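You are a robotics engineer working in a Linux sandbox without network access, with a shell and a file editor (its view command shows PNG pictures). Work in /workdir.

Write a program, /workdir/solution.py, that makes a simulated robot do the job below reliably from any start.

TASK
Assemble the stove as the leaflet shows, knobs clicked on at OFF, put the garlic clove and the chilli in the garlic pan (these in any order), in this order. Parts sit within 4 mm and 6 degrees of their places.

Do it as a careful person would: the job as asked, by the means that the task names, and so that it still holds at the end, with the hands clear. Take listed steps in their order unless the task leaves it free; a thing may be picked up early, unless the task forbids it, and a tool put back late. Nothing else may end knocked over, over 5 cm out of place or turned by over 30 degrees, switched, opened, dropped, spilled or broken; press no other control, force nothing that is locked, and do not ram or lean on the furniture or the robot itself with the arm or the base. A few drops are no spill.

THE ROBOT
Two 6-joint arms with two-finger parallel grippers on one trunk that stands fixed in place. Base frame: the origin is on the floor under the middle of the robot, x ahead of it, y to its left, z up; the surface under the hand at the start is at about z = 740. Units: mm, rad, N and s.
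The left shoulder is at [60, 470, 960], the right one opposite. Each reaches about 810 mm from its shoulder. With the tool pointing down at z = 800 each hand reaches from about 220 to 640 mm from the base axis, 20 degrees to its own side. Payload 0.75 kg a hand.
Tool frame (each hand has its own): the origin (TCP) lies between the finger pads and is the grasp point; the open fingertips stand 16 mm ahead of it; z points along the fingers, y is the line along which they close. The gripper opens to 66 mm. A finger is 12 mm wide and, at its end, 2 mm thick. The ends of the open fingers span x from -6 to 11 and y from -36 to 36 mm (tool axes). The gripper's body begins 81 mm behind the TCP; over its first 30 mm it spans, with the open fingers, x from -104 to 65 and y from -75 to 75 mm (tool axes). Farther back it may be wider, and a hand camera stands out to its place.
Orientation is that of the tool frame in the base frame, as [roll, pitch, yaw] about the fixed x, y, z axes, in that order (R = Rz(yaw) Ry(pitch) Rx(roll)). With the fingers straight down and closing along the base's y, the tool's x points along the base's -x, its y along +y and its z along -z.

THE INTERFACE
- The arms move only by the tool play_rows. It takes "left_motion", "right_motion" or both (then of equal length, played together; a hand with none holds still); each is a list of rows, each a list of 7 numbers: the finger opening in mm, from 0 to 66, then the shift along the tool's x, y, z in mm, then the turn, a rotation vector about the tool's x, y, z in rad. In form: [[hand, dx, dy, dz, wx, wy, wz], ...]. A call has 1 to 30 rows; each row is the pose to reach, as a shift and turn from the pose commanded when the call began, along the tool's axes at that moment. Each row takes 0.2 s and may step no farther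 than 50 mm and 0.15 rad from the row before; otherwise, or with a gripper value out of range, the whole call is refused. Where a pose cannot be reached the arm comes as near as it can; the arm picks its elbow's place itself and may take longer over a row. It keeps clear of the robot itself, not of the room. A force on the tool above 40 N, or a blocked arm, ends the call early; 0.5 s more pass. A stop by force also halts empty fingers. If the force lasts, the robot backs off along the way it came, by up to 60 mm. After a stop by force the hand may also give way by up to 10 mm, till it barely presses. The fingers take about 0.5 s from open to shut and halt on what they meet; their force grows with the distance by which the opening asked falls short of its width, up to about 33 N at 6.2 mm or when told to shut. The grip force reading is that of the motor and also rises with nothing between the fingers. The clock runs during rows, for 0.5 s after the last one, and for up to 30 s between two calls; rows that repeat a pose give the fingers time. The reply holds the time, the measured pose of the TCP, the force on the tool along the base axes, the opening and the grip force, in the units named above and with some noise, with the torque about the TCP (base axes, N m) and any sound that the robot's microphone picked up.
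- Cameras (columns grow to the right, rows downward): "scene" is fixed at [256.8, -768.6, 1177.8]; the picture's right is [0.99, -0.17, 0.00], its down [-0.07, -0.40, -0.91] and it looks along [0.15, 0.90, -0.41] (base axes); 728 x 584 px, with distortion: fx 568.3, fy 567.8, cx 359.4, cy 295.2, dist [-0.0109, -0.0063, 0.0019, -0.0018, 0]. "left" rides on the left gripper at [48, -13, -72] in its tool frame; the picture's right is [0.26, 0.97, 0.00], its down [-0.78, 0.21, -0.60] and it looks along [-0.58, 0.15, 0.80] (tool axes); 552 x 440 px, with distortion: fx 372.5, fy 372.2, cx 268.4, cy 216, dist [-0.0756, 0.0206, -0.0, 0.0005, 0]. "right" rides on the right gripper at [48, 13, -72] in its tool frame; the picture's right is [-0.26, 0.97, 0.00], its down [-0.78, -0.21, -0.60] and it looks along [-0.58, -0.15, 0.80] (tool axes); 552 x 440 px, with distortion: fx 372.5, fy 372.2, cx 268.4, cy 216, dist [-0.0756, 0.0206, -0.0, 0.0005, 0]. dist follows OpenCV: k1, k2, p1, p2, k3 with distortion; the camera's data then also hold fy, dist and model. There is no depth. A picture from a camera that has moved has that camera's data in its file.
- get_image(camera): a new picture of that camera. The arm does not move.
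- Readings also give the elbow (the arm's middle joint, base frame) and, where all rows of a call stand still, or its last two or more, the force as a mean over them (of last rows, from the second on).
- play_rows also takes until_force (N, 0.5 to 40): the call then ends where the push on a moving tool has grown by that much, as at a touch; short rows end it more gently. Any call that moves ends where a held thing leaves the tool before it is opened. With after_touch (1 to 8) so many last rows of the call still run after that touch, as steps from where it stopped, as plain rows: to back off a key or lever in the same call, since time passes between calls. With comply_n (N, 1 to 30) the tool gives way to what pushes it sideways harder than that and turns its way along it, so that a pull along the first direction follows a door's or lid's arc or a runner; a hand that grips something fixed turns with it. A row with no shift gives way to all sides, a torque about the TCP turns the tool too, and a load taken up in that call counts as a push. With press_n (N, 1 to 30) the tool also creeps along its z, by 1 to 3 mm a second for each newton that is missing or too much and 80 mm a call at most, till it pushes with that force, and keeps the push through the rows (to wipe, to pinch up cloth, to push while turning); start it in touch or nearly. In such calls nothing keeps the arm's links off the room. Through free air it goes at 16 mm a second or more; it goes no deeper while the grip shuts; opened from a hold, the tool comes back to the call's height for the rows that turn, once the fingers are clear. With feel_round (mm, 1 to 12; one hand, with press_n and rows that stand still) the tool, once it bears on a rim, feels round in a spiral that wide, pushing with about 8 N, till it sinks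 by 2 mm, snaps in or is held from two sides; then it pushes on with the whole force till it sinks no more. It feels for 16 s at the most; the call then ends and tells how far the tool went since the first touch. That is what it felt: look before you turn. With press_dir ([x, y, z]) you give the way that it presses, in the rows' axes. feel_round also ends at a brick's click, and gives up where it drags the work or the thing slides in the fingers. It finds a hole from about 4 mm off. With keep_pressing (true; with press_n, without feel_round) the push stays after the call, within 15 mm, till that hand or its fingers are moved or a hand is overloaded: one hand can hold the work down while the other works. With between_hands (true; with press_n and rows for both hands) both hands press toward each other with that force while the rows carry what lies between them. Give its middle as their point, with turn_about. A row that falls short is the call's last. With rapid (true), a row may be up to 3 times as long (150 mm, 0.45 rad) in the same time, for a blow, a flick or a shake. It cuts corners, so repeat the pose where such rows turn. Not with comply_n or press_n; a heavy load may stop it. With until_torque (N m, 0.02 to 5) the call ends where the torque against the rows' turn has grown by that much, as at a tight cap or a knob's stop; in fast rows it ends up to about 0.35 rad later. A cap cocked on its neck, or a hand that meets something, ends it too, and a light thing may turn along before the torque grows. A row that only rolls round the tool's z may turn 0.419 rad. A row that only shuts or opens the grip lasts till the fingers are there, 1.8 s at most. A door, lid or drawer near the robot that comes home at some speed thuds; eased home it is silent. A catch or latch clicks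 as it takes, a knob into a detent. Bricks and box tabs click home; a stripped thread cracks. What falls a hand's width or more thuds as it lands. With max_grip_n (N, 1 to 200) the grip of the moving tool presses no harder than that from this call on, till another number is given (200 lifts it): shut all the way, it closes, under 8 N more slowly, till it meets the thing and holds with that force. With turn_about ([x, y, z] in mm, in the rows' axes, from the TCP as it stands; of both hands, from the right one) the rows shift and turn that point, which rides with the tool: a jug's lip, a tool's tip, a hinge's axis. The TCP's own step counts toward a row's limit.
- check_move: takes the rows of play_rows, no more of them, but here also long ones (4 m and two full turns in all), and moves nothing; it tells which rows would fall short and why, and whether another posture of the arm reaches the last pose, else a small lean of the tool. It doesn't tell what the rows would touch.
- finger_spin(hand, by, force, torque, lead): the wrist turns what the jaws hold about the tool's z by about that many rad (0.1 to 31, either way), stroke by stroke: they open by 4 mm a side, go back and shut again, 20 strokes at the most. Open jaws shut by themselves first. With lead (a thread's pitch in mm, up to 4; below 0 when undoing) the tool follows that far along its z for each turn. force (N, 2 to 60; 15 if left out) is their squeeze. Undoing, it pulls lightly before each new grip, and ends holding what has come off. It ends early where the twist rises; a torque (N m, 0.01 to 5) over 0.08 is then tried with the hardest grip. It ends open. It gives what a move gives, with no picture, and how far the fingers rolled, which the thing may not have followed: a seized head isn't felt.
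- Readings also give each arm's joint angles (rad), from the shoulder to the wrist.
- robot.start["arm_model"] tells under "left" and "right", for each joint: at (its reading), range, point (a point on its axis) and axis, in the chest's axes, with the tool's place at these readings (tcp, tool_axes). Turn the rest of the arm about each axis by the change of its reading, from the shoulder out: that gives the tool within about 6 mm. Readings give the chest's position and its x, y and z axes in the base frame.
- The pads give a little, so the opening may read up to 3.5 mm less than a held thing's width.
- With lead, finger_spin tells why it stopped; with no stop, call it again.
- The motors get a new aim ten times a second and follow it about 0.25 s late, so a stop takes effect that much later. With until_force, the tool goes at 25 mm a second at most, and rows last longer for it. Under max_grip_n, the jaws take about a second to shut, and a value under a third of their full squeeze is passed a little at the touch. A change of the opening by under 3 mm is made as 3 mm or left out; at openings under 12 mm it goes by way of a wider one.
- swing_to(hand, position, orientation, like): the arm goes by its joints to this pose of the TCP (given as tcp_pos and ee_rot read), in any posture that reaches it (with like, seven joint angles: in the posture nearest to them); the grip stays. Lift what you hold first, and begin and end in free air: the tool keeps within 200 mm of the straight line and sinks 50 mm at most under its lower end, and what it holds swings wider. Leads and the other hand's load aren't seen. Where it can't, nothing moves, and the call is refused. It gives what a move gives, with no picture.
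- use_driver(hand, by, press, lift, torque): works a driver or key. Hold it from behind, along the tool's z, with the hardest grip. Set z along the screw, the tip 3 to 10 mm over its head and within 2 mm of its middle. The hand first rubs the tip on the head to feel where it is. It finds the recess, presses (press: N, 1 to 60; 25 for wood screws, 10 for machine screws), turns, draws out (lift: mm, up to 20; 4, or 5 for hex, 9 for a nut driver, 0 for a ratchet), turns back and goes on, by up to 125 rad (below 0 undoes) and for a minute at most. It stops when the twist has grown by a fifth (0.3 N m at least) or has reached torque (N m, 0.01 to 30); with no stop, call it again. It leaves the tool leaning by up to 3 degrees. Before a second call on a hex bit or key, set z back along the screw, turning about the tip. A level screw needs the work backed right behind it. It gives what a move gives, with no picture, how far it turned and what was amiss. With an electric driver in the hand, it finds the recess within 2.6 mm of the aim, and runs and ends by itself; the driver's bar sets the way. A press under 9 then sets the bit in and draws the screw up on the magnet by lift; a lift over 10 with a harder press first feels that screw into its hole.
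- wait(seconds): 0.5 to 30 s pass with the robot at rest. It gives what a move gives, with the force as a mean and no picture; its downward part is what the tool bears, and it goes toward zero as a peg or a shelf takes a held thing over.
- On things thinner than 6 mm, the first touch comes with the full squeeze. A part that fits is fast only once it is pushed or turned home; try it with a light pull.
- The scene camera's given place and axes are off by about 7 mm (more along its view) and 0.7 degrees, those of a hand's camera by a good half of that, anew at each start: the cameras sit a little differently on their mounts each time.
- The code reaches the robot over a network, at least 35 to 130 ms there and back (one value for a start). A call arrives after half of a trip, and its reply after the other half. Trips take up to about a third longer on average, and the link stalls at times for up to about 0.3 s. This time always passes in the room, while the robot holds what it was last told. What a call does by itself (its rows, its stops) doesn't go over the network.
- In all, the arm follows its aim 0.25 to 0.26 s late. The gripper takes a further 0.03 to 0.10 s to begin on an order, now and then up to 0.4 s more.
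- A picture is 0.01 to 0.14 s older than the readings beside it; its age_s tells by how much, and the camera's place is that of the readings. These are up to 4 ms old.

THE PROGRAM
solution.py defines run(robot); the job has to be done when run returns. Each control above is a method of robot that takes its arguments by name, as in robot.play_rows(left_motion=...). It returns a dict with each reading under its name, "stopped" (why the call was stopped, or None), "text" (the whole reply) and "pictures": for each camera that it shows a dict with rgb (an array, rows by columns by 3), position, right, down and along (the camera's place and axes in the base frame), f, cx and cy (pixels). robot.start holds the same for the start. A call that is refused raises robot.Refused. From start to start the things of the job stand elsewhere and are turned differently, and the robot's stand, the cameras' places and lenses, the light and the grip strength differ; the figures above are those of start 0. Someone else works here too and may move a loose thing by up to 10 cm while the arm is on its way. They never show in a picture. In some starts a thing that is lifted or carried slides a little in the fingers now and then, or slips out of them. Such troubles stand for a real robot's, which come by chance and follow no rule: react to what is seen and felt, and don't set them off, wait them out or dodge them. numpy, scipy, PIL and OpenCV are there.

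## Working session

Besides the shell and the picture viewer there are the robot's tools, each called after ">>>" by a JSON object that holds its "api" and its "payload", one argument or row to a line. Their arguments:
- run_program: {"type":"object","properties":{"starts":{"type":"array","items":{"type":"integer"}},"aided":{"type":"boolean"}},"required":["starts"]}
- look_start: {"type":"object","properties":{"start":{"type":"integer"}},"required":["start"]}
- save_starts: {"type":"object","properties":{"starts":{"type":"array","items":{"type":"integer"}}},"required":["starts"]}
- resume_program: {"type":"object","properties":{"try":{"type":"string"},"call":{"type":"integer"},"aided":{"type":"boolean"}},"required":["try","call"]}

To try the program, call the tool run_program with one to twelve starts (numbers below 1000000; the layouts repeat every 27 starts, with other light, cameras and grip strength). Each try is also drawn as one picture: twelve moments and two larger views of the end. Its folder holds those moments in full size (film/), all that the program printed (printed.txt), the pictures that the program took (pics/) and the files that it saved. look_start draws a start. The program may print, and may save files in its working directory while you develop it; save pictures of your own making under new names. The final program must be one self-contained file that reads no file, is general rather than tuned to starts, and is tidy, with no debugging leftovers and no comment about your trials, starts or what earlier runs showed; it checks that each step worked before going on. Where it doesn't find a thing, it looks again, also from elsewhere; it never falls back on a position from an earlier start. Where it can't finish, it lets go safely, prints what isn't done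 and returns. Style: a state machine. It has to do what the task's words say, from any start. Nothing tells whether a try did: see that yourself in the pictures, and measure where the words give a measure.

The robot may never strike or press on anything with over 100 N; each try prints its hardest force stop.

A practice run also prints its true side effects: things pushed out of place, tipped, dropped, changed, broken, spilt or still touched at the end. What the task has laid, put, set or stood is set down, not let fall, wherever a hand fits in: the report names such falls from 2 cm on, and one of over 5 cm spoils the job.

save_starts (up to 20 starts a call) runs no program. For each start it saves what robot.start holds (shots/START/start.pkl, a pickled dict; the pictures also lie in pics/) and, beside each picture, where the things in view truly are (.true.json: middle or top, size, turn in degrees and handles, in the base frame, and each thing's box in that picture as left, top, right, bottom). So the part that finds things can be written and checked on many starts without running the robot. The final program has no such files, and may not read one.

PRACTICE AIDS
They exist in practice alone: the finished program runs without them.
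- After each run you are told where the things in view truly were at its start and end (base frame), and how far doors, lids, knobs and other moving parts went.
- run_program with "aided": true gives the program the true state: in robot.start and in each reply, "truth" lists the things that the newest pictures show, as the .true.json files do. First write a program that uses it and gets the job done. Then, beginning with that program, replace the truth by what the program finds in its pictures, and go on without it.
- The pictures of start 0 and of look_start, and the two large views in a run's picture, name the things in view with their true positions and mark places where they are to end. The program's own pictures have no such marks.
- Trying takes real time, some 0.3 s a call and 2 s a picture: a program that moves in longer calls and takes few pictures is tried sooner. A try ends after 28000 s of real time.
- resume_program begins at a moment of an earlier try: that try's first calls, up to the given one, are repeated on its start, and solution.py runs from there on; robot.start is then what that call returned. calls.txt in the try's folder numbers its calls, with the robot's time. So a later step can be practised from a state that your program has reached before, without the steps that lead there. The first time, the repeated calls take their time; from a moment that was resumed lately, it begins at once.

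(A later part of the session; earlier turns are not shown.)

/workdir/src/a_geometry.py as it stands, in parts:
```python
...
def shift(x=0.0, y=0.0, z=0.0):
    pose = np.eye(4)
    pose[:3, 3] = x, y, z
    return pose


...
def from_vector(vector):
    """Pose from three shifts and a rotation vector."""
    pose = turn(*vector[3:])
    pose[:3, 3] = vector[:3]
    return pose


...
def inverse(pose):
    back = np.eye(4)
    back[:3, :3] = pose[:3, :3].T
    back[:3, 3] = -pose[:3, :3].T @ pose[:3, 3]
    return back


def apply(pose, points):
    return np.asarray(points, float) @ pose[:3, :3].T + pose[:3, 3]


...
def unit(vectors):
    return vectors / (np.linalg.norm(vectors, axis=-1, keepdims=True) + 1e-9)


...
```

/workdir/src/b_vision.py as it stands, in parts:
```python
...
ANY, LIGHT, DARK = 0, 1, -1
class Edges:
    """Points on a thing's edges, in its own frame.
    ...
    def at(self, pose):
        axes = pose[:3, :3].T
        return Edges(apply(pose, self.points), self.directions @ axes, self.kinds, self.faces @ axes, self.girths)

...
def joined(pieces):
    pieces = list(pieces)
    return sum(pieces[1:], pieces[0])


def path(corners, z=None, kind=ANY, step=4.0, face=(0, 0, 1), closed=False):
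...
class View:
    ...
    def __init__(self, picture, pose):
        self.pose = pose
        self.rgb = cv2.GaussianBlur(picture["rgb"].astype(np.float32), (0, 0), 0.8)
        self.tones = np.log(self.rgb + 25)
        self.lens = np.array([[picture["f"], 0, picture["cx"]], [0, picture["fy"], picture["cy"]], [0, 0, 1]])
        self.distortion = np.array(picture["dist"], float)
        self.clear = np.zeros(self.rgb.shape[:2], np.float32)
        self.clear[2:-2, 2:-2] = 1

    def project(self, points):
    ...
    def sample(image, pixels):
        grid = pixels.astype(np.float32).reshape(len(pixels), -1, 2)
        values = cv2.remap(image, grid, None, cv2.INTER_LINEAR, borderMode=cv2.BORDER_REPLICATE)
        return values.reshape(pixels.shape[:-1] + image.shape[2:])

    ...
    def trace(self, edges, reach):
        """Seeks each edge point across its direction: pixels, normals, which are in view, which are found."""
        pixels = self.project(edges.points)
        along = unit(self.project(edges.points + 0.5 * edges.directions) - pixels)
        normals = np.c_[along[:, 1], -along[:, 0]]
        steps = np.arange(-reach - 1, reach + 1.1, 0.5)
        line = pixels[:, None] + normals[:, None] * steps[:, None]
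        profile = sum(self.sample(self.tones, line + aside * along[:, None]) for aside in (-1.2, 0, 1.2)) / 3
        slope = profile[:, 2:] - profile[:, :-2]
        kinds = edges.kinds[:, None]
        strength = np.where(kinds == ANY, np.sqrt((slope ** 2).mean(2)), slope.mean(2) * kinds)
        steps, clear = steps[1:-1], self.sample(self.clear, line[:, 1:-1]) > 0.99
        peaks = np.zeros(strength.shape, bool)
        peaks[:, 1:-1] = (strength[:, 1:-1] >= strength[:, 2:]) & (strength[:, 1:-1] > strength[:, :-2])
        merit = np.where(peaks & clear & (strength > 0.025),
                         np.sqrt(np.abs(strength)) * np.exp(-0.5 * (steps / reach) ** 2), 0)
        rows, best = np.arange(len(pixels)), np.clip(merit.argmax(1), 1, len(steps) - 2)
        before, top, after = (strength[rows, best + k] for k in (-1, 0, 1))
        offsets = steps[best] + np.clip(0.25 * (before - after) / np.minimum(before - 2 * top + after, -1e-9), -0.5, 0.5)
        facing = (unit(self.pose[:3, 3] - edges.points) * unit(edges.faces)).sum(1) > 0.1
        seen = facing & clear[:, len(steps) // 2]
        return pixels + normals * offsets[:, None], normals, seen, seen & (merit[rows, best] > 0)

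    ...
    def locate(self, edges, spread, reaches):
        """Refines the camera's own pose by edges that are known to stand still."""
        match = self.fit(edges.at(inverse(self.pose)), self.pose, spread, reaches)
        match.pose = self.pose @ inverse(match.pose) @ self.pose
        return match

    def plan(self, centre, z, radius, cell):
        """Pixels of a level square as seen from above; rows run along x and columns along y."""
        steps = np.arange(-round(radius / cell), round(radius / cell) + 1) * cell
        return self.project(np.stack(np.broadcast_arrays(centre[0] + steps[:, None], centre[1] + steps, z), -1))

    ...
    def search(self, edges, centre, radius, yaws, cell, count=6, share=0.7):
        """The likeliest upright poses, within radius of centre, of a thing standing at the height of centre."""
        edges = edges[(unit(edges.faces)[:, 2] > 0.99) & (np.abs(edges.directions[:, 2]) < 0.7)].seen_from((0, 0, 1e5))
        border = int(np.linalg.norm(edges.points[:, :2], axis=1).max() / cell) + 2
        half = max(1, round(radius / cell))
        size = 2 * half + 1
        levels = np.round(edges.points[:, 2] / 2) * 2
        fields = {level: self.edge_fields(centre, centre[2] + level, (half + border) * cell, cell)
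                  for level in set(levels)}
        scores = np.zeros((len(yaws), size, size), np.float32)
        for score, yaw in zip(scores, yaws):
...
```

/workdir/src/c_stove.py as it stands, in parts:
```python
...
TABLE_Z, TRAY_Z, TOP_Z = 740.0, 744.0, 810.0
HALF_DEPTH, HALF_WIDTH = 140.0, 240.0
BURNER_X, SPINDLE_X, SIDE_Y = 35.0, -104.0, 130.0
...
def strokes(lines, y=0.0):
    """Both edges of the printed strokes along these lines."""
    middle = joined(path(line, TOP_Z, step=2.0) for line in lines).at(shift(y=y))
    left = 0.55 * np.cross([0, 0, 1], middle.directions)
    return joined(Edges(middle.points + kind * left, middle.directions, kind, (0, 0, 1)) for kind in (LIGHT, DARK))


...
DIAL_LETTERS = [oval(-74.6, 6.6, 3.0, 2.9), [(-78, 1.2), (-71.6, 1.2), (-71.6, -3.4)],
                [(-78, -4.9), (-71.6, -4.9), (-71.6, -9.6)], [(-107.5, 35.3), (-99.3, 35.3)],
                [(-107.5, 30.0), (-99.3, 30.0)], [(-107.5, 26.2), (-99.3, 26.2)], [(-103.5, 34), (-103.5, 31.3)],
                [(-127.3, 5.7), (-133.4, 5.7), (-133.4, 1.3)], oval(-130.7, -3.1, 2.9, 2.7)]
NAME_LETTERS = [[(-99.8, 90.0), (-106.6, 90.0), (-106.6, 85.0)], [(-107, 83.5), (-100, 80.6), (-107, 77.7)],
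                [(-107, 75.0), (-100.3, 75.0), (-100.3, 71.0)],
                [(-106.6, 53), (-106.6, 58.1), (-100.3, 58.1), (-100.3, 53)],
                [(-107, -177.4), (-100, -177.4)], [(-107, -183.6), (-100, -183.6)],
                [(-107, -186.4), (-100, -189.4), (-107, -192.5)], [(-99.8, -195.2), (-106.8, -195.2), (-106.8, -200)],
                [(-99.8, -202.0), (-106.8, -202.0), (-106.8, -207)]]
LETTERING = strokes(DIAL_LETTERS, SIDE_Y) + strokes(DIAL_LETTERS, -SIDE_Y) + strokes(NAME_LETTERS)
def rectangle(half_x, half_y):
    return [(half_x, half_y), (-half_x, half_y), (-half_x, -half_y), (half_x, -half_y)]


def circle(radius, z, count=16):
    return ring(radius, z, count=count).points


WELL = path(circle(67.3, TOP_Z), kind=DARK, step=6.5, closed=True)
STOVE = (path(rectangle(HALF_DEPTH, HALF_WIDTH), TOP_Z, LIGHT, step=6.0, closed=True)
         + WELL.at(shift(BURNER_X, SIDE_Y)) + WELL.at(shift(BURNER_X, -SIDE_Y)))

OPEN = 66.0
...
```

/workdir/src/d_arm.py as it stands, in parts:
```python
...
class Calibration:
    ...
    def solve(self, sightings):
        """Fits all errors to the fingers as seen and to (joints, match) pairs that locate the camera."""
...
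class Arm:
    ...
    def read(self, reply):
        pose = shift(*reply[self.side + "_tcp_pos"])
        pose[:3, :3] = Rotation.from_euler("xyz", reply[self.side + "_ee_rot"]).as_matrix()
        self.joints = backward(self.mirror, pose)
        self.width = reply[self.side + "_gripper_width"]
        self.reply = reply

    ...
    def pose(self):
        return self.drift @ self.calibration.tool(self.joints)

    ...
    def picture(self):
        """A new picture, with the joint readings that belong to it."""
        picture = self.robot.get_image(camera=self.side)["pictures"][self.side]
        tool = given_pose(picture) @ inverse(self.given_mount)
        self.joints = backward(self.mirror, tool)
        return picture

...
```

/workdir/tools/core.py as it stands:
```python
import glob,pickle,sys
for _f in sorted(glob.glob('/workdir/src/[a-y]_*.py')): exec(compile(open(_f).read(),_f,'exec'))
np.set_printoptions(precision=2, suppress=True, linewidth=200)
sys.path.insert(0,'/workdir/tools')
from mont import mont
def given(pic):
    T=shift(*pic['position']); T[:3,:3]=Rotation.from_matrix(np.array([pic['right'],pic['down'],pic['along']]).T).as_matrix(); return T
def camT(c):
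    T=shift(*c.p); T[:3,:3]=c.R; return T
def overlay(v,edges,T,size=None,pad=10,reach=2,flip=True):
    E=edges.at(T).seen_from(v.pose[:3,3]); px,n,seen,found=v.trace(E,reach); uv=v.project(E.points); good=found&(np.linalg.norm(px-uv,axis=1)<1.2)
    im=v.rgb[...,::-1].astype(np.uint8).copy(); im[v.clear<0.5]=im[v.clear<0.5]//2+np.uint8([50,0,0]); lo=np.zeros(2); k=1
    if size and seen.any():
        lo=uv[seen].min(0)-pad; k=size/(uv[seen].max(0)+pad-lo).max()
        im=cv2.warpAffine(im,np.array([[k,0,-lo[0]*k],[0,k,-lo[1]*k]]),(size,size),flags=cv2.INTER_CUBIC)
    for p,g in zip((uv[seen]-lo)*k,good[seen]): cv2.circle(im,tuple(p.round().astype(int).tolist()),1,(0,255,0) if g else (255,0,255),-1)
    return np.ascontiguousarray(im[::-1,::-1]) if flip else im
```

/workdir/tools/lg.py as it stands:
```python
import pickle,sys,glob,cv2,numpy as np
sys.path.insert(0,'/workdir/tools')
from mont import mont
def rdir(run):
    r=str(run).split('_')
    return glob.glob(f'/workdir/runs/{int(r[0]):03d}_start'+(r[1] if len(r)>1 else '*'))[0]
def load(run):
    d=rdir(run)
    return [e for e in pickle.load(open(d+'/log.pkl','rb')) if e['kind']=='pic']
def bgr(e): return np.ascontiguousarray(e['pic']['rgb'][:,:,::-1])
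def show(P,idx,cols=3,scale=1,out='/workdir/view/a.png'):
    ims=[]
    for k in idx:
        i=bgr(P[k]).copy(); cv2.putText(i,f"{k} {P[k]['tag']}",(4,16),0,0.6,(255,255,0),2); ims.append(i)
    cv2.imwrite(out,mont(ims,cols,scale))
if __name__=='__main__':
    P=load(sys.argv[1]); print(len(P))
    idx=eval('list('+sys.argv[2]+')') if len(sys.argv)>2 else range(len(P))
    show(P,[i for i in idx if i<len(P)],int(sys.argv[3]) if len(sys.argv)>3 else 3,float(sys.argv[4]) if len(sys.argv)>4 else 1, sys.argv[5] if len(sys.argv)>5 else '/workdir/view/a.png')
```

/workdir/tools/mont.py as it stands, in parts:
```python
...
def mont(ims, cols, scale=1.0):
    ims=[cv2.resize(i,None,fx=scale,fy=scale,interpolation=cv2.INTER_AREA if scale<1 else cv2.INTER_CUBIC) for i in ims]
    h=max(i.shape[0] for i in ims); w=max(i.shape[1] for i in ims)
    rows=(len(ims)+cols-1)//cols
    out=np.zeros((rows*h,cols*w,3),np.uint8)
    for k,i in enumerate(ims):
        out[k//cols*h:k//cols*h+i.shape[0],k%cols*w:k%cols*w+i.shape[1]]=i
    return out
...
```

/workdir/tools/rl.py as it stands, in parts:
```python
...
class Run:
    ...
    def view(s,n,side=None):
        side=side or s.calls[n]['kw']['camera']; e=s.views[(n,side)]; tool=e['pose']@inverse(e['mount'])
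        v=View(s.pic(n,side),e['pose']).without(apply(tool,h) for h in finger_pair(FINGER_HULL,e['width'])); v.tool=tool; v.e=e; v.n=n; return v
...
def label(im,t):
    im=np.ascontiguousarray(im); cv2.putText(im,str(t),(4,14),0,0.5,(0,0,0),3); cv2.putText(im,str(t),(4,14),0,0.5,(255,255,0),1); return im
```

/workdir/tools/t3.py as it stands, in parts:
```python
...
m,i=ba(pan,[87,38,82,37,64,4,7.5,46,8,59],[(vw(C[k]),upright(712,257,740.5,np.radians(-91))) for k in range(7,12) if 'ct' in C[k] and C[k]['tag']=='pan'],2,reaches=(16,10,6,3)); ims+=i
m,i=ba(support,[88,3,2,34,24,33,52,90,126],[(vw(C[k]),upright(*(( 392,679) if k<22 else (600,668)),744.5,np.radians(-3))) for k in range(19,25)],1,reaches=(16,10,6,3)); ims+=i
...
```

View /workdir/view/a.png

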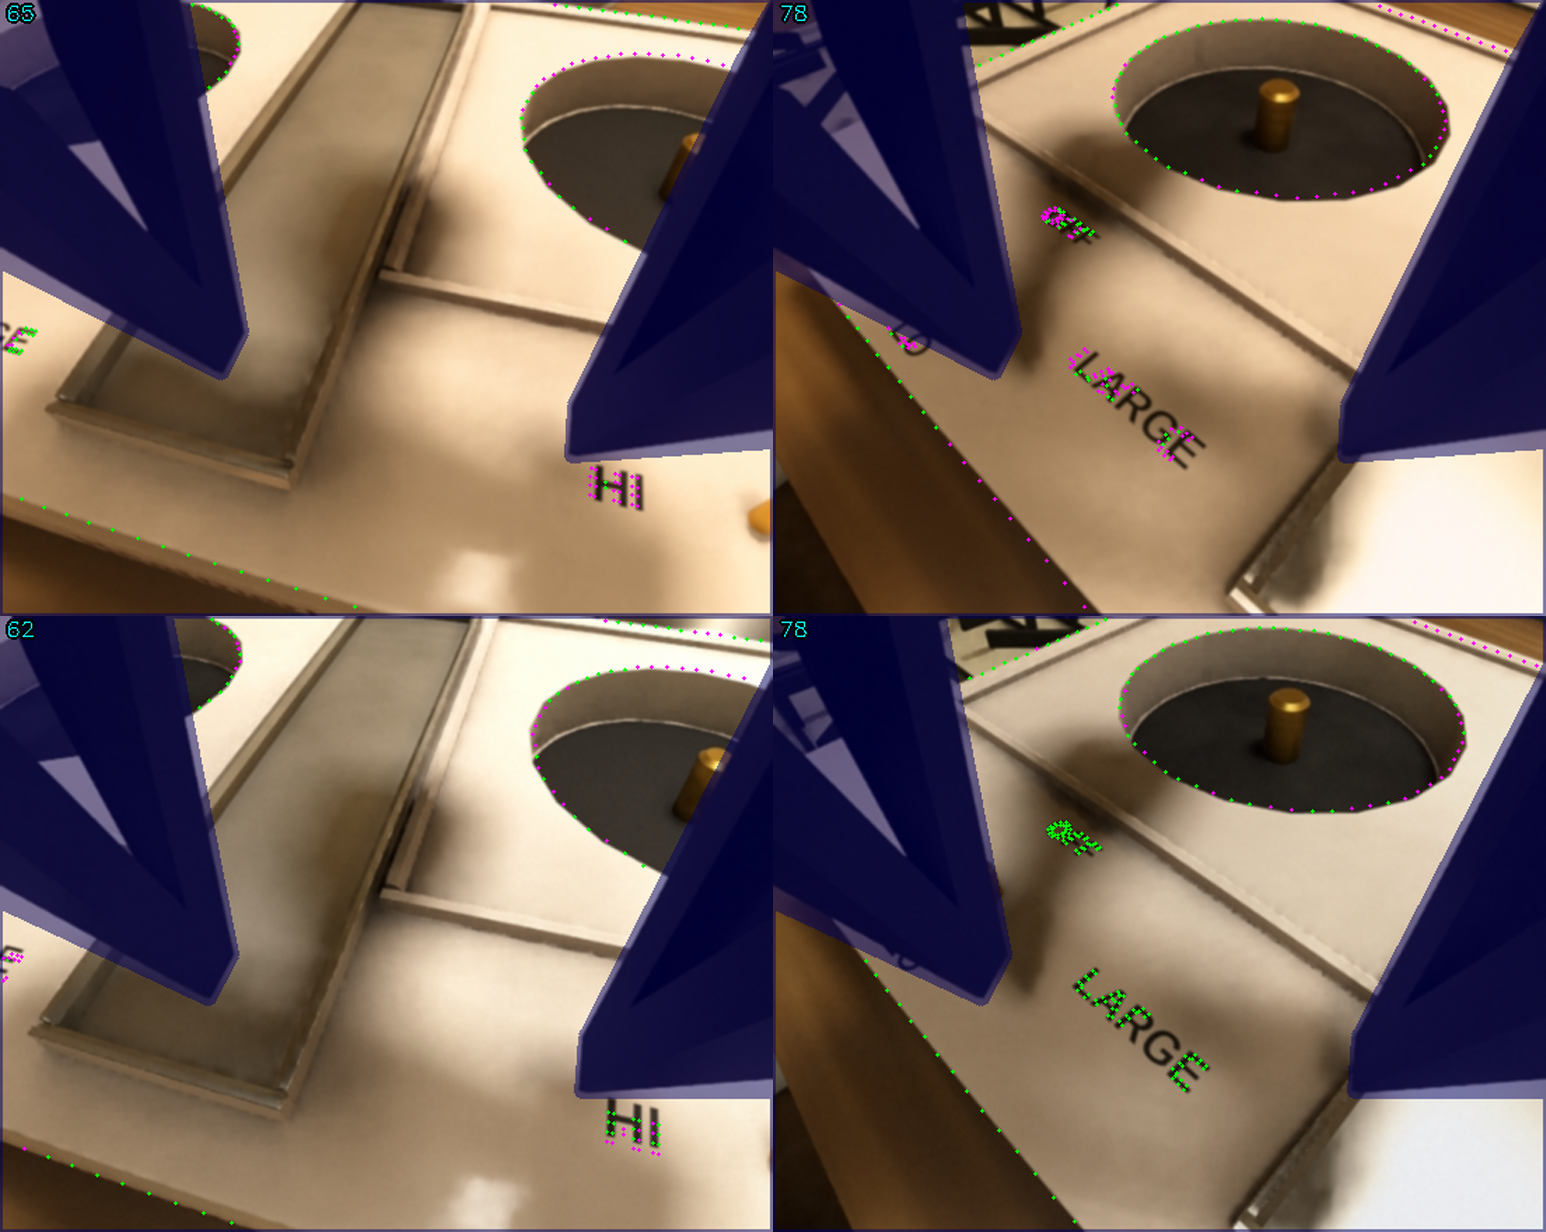

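```bash
cd /workdir/tools && cat ba.py t3.py && cat > t5.py <<'E'
from rl import *
ims=[]
r=Run('8_0')
for n in (31,37,18,15):
    v=r.view(n); m=v.locate(STOVE,(5,5,5,.02,.02,.02),(12,6,3,2)); v.pose=m.pose; ims.append(label(overlay(v,STOVE+LETTERING[::3],np.eye(4)),n))
cv2.imwrite('/workdir/view/a.png',mont(ims,2,1.4))
E
python3 t5.py
```

```text
from core import *
def ba(model,m0,groups,sig=0.7,spread=(6,6,1.5,.01,.01,.1),sd=(1,1,1,.004,.004,.004),out='/workdir/view/a.png',size=330,cols=5,iters=(6,4,3,2,2),reaches=(10,6,3,2)):
    """groups: list of (view, pose); each view gets its own pose"""
    m0=np.array(m0,float); m=m0.copy(); Ts=[v.fit(model(m),T,spread,reaches).pose for v,T in groups]; n=len(m); T0=[T for v,T in groups]; spread=np.array(spread)
    for reach in iters:
        E=model(m); obs=[v.trace(E.at(T).seen_from(v.pose[:3,3]),reach) for (v,_),T in zip(groups,Ts)]
        def f(y):
            E=model(y[:n]); r=[(y[:n]-m0)/sig*1.0]
            for i,((v,_),T,(px,nn,se,fo)) in enumerate(zip(groups,Ts,obs)):
                Ti=T@from_vector(y[n+6*i:n+6*i+6]); e=((v.project(E.at(Ti).seen_from(v.pose[:3,3]).points)-px)*nn).sum(1)[fo]
                r+= [e/(1+(e/(reach/3))**2)**0.45,to_vector(inverse(T0[i])@Ti)/spread*2]
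            return np.concatenate(r)
        s=least_squares(f,np.r_[m,np.zeros(6*len(Ts))],x_scale=np.r_[np.ones(n),np.tile([1,1,1,.02,.02,.02],len(Ts))],max_nfev=8); m=s.x[:n]; Ts=[T@from_vector(s.x[n+6*i:n+6*i+6]) for i,T in enumerate(Ts)]
    print('model',m.round(2).tolist()); E=model(m); R=[v.fit(E,T,spread,(2,)) for (v,_),T in zip(groups,Ts)]
    for r,T in zip(R,T0): d=to_vector(inverse(T)@r.pose); print('  %.2f %.2f'%(r.seen,r.found),d[:3].round(1),(d[3:]*1e3).round(0),end=';')
    print(); return m,[overlay(v,E,r.pose,size) for (v,_),r in zip(groups,R)]
from ba import *
import jm
A,B,Z=pickle.load(open('/workdir/view/s0.pkl','rb')); C=pickle.load(open('/workdir/view/s6.pkl','rb'))
def vw(e):
    v=View(e['pic'],camT(e['ct'])); tool=v.pose@inverse(MOUNTS[e['side']]@from_vector(np.r_[[0,0,0,0,0,0.]]))
    w=View(e['pic'],MOUNTS[e['side']]); m=w.locate(finger_edges(66),[3.5,2,4,.004,.004,.004],(35,25,16,8,4,2)); w.pose=m.pose; v.clear=w.without(finger_pair(FINGER_HULL,66)).clear; return v
def pan(m):
    r,h,ri,hi,rf,hf,w0,h0,w1,h1=m
    n=14; x=np.linspace(100,204,n)
    return ring(r,h,count=72)+ring(ri,hi,count=60)+ring(rf,hf,outward=-1,up=0.8,count=36)+path([(98,w0,h0),(205,w1,h1)],step=7.7)+path([(98,-w0,h0),(205,-w1,h1)],step=7.7)
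def support(m):
    s,r,w,top,bot,r0,r1,e0,e1=m; out=[]
    for k in range(8):
        a,b=(r1,e1) if k%2 else (r0,e0); n=12 if k%2 else 9; bars=[]
        for side in (1,-1):
            bars+=[path([(a+1,side*w),(b-8,side*w)],top,-side*DARK,(b-a-9)/n,(0,-side,0.3)),path([(a+1,side*w),(b-14,side*w)],bot,-side*DARK,(b-a-15)/n,(0,side,0))]
        bars.append(path([(a,w),(a,-w)],top,DARK,4,(1,0,0.3)))
        if k%2==0: bars+=[rod((s,side*8,r),(s,side*80,r),r,DARK,8) for side in (1,-1)]
        out.append(joined(bars).at(turn(z=k*np.pi/4)))
    return joined(out)
def knob(m):
    r0,r1,h1,w,l,h,p0,p1,pw=m
    return ring(r0,0.3,DARK,outward=1,up=0.45,count=32)+path([(p0,pw),(p0,-pw),(p1,-pw),(p1,pw)],h,LIGHT,2.9,closed=True)+ring(r1,h1,DARK,outward=-1,up=-0.45,count=32)+path([(l,-w+1.5),(l,w-1.5)],h-1,DARK,2.5,(-1,0,-0.1))+path([(-l,w-1.5),(-l,-w+1.5)],h-1,DARK,2.5,(1,0,-0.1))
ims=[]
m,i=ba(pan,[87,38,82,37,64,4,7.5,46,8,59],[(vw(C[k]),upright(712,257,740.5,np.radians(-91))) for k in range(7,12) if 'ct' in C[k] and C[k]['tag']=='pan'],2,reaches=(16,10,6,3)); ims+=i
m,i=ba(support,[88,3,2,34,24,33,52,90,126],[(vw(C[k]),upright(*(( 392,679) if k<22 else (600,668)),744.5,np.radians(-3))) for k in range(19,25)],1,reaches=(16,10,6,3)); ims+=i
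m,i=ba(knob,[19,16.5,8,5.5,16.5,25,3.5,16,1.4],[(vw(B[k]),upright(328,-186,744,np.radians(24))) for k in (39,40)]+[(vw(A[k]),upright(328,-186,744,np.radians(24))) for k in (21,23)]+[(vw(A[k]),upright(327,-251,744,np.radians(-41))) for k in (21,23)],1,spread=(6,6,3,.01,.01,.1),reaches=(16,10,6,3)); ims+=i
cv2.imwrite('/workdir/view/a.png',mont(ims,5))
```

View /workdir/view/a.png

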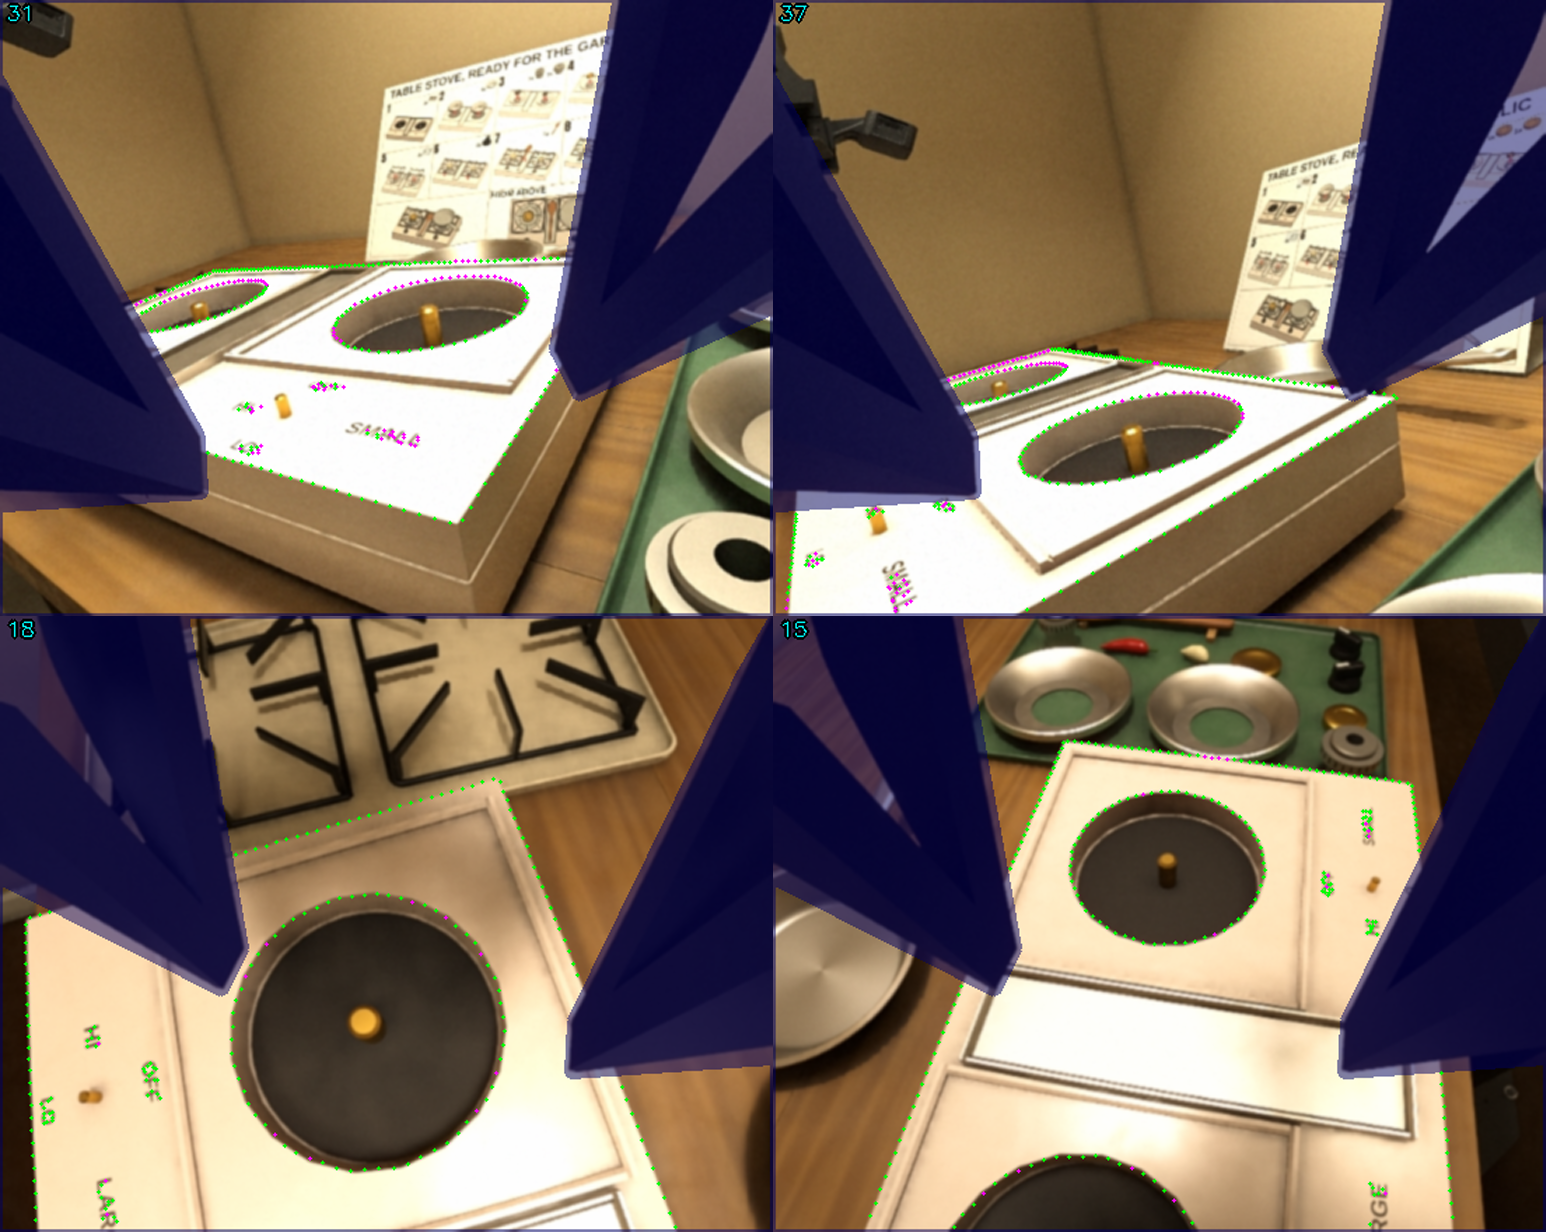

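```bash
cd /workdir/tools && cat > t6.py <<'E'
from rl import *
import sys
def model(m):
    rw,wx,wy,xf,xb,hw,lx,ly,nx,ny,sx,sy,lz=m
    W=path(circle(rw,TOP_Z),kind=DARK,step=6.5,closed=True); n=len(W.points)
    def seg(a,b,cnt,face): 
        a,b=np.array(a+(TOP_Z,)),np.array(b+(TOP_Z,)); return Edges(a+(b-a)*((np.arange(cnt)[:,None]+.5)/cnt),unit(b-a),LIGHT,face)
    O=seg((xb,hw),(-xf,hw),46,(0,0.8,1))+seg((-xf,hw),(-xf,-hw),80,(0,0,1))+seg((-xf,-hw),(xb,-hw),46,(0,-0.8,1))+seg((xb,-hw),(xb,hw),80,(1,0,0.9))
    L=DL.at(shift(lx,wy+ly,lz))+DL.at(shift(lx,-wy+ly,lz))+NL.at(shift(nx,ny,lz))+NS.at(shift(sx,sy,lz))
    return O+W.at(shift(wx,wy))+W.at(shift(wx,-wy))+L
DL=strokes(DIAL_LETTERS); NL=strokes(NAME_LETTERS[:4]); NS=strokes(NAME_LETTERS[4:])
m0=np.array([67.3,35,130,140,140,240,0,0,0,0,0,0,0.]); sig=np.array([1,1,.01,2,2,2,1,1,1,1,1,1,1]); E0=model(m0); nS=252+2*64
print(len(E0.points),nS)
views=[]
for name in ('8_0','8_18','8_23','8_24'):
    r=Run(name)
    for n,side in sorted(r.views):
        if n and not r.views[(n,side)].get('tag'):
            v=r.view(n,side)
            if len(sys.argv)>1: v.tones=np.log(v.rgb+float(sys.argv[1]))*(1+float(sys.argv[1])/150)
            v.pose=v.locate(E0[:nS],(5,5,5,.02,.02,.02),(12,6,3,2)).pose; v.name=name; views.append(v)
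m=m0.copy(); bias=0
for it,reach in enumerate((4,3,2,2,2)):
    H=np.diag(np.r_[1/sig**2,1.]); g=np.r_[(m-m0)/sig**2,0]; E=model(m); Es=[model(m+0.01*a) for a in np.eye(len(m))]; keep=[]; tot=[]
    for v in views:
        px,nn,se,fo=v.trace(E,reach); dist=np.linalg.norm(E.points-v.pose[:3,3],axis=1); fo=fo&((np.arange(len(fo))<nS)|(dist<190)); isb=(np.arange(len(fo))<nS)*E.kinds
        res=lambda P:((v.project(P)-px)*nn).sum(1)
        e=res(E.points)+bias*isb; w=fo/(1+(e/(reach/3))**2)**2/0.5**2/10
        A=np.stack([(res(x.points)-res(E.points))/0.01 for x in Es]+[isb],1)
        B=np.stack([(res(apply(v.pose@from_vector(1e-4*a)@inverse(v.pose),E.points))-res(E.points))/1e-4 for a in np.eye(6)],1)
        BB=np.linalg.inv(B.T@(B*w[:,None])+np.diag([.04]*3+[2500]*3)); AB=A.T@(B*w[:,None]); H+=A.T@(A*w[:,None])-AB@BB@AB.T; g+=A.T@(w*e)-AB@BB@(B.T@(w*e)); keep.append((BB,AB,B.T@(w*e))); tot+=list(e[fo])
    d=-np.linalg.solve(H,g); m=m+d[:-1]; bias+=d[-1]
    for v,(BB,AB,gb) in zip(views,keep): v.pose=v.pose@inverse(from_vector(-BB@(gb+AB.T@d)))
    print(m.round(2),'bias %.2f'%bias,'mad %.3f'%np.median(np.abs(tot)))
print(np.sqrt(np.diag(np.linalg.inv(H))))
pickle.dump({(v.name,v.n):v.pose for v in views},open('/workdir/view/poses.pkl','wb'))
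ims=[label(overlay(v,model(m),np.eye(4)),v.n) for v in views if v.name=='8_0' and v.n in (31,65,78,37)]
cv2.imwrite('/workdir/view/a.png',mont(ims,2,1.2))
E
python3 t6.py; python3 t6.py 1000
```

```text
698 380
[ 67.89  35.2  130.   139.68 139.95 239.78   0.15   0.14  -0.04  -0.23   0.09   0.09   0.36] bias -0.42 mad 0.190
[ 68.03  35.22 130.   139.64 139.93 239.74   0.08   0.16  -0.11  -0.07   0.05   0.12   0.47] bias -0.50 mad 0.166
[ 68.07  35.18 130.   139.65 139.9  239.72   0.03   0.15  -0.13   0.18   0.03   0.14   0.48] bias -0.52 mad 0.156
[ 68.1   35.16 130.   139.65 139.88 239.7    0.01   0.15  -0.14   0.38   0.03   0.16   0.48] bias -0.53 mad 0.152
[ 68.12  35.15 130.   139.65 139.86 239.69  -0.     0.16  -0.13   0.5    0.03   0.17   0.47] bias -0.54 mad 0.149
[0.08 0.39 0.01 0.39 0.43 0.11 0.39 0.18 0.39 0.21 0.62 0.46 0.25 0.06]
698 380
[ 67.92  35.32 130.   139.6  140.13 239.87   0.29   0.12   0.14  -0.78   0.31   0.15   0.16] bias -0.20 mad 0.168
[ 68.09  35.3  130.   139.58 140.08 239.82   0.15   0.27   0.01  -1.26   0.08   0.22   0.43] bias -0.26 mad 0.148
[ 68.14  35.24 130.   139.6  140.02 239.79   0.06   0.27  -0.05  -1.33  -0.     0.25   0.46] bias -0.28 mad 0.140
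[ 68.18  35.22 130.   139.6  139.97 239.77   0.01   0.27  -0.09  -1.38  -0.02   0.27   0.47] bias -0.30 mad 0.136
[ 68.21  35.2  130.   139.6  139.95 239.76  -0.01   0.28  -0.1   -1.41  -0.02   0.25   0.46] bias -0.31 mad 0.136
[0.08 0.39 0.01 0.39 0.43 0.11 0.39 0.19 0.4  0.34 0.63 0.52 0.25 0.06]
```

```bash
cd /workdir && python3 - <<'E'
s=open('src/b_vision.py').read()
s=s.replace("""        self.rgb = cv2.GaussianBlur(picture["rgb"].astype(np.float32), (0, 0), 0.8)
        self.tones = np.log(self.rgb + 25)
""","""        self.light = cv2.GaussianBlur(picture["rgb"].astype(np.float32) ** 2, (0, 0), 0.8)
        self.rgb = np.sqrt(self.light)
        self.tones = np.log(self.rgb + 25)
""")
s=s.replace("""        profile = sum(self.sample(self.tones, line + aside * along[:, None]) for aside in (-1.2, 0, 1.2)) / 3
        slope = profile[:, 2:] - profile[:, :-2]
""","""        profile = sum(self.sample(self.light, line + aside * along[:, None]) for aside in (-1.2, 0, 1.2)) / 3
        level = cv2.dilate(profile, np.ones((1, 13)))[:, 1:-1]
        slope = (profile[:, 2:] - profile[:, :-2]) / (2 * level + 50 * np.sqrt(level) + 100)
""")
s=s.replace("strength > 0.025","strength > 0.02")
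open('src/b_vision.py','w').write(s)
E
cd tools; python3 t6.py
```

```text
698 380
[ 67.91  35.34 130.   139.64 140.16 239.92   0.47  -0.05   0.25  -0.64   0.59   0.12  -0.3 ] bias -0.04 mad 0.196
[ 68.1   35.28 130.   139.65 140.08 239.87   0.32   0.16   0.11  -1.17   0.29   0.23  -0.01] bias -0.09 mad 0.142
[ 68.18  35.2  130.   139.68 140.   239.84   0.16   0.3   -0.    -1.35   0.07   0.23   0.2 ] bias -0.11 mad 0.134
[ 68.23  35.17 130.   139.67 139.95 239.82   0.08   0.34  -0.04  -1.4    0.02   0.2    0.27] bias -0.13 mad 0.131
[ 68.26  35.16 130.   139.66 139.92 239.8    0.03   0.35  -0.07  -1.45   0.01   0.18   0.29] bias -0.15 mad 0.131
[0.08 0.39 0.01 0.39 0.43 0.11 0.4  0.2  0.4  0.3  0.66 0.61 0.27 0.06]
```

View /workdir/view/a.png

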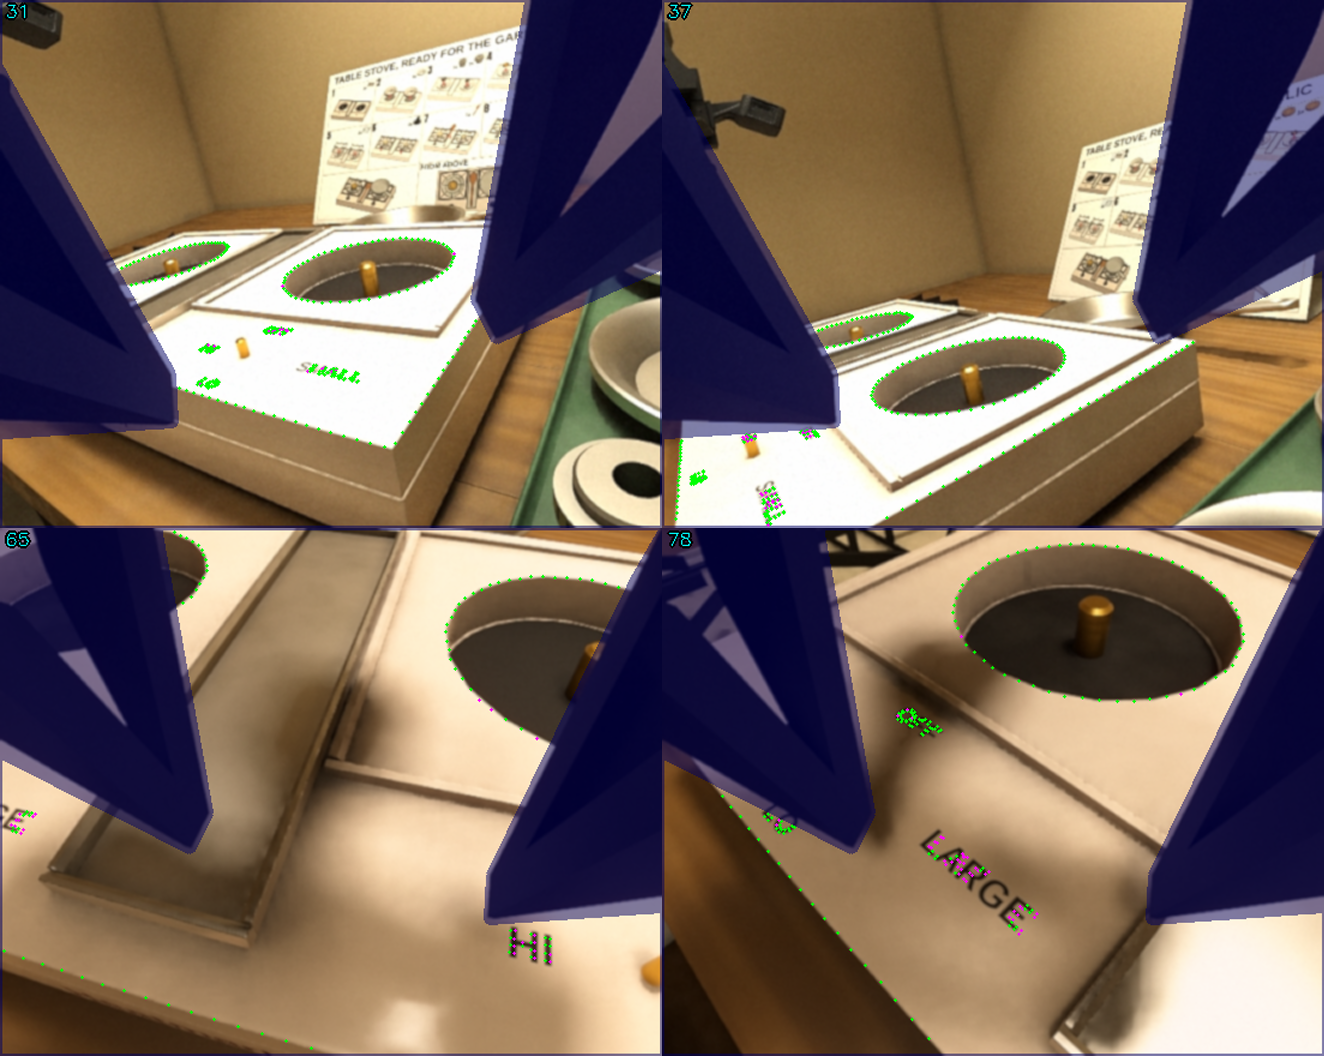

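```bash
cd /workdir && python3 - <<'E'
s=open('src/c_stove.py').read()
s=s.replace("""WELL = path(circle(67.3, TOP_Z), kind=DARK, step=6.5, closed=True)
STOVE = (path(rectangle(HALF_DEPTH, HALF_WIDTH), TOP_Z, LIGHT, step=6.0, closed=True)
         + WELL.at(shift(BURNER_X, SIDE_Y)) + WELL.at(shift(BURNER_X, -SIDE_Y)))
""","""CORNERS = rectangle(HALF_DEPTH - 0.2, HALF_WIDTH - 0.2)
OUTLINE = joined(path([CORNERS[k], CORNERS[(k + 1) % 4]], TOP_Z, LIGHT, 6.0, face)
                 for k, face in enumerate([(0, 0.8, 1), (0, 0, 1), (0, -0.8, 1), (1, 0, 0.9)]))
WELL = path(circle(68.2, TOP_Z), kind=DARK, step=6.5, closed=True)
STOVE = OUTLINE + WELL.at(shift(BURNER_X, SIDE_Y)) + WELL.at(shift(BURNER_X, -SIDE_Y))
""")
s=s.replace("path(line, TOP_Z, step=2.0)","path(line, TOP_Z + 0.3, step=2.0)")
open('src/c_stove.py','w').write(s)
s=open('src/b_vision.py').read()
s=s.replace("(unit(edges.faces)[:, 2] > 0.99)","(unit(edges.faces)[:, 2] > 0.6)")
open('src/b_vision.py','w').write(s)
E
cd tools; cat > t7.py <<'E'
from rl import *
ims=[]
for name,ns in (('8_0',(78,22,11)),('8_23',(78,22,11)),('8_18',(-1,22,11)),('8_24',(-1,22,11))):
    r=Run(name); ks=sorted(k for k,s in r.views if s=='left' and k and not r.views[(k,s)].get('tag'))
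    for n,c in ((ks[-1],(-100,85)),(ks[8],(-100,85)),(ks[3],(-100,-160))):
        v=r.view(n); v.pose=v.locate(STOVE,(5,5,5,.02,.02,.02),(12,6,3,2)).pose
        cell=.25; im=v.sample(v.rgb,v.plan(c,TOP_Z+.3,52,cell))[...,::-1].astype(np.uint8).copy()
        for p in LETTERING.points: cv2.circle(im,(int(round((p[1]-c[1]+52)/cell)),int(round((p[0]-c[0]+52)/cell))),1,(0,255,0),-1)
        ims.append(label(im[::-1,::-1][70:-50],(name,n)))
cv2.imwrite('/workdir/view/a.png',mont(ims,3))
E
python3 t7.py
```

```text
(no output)
```

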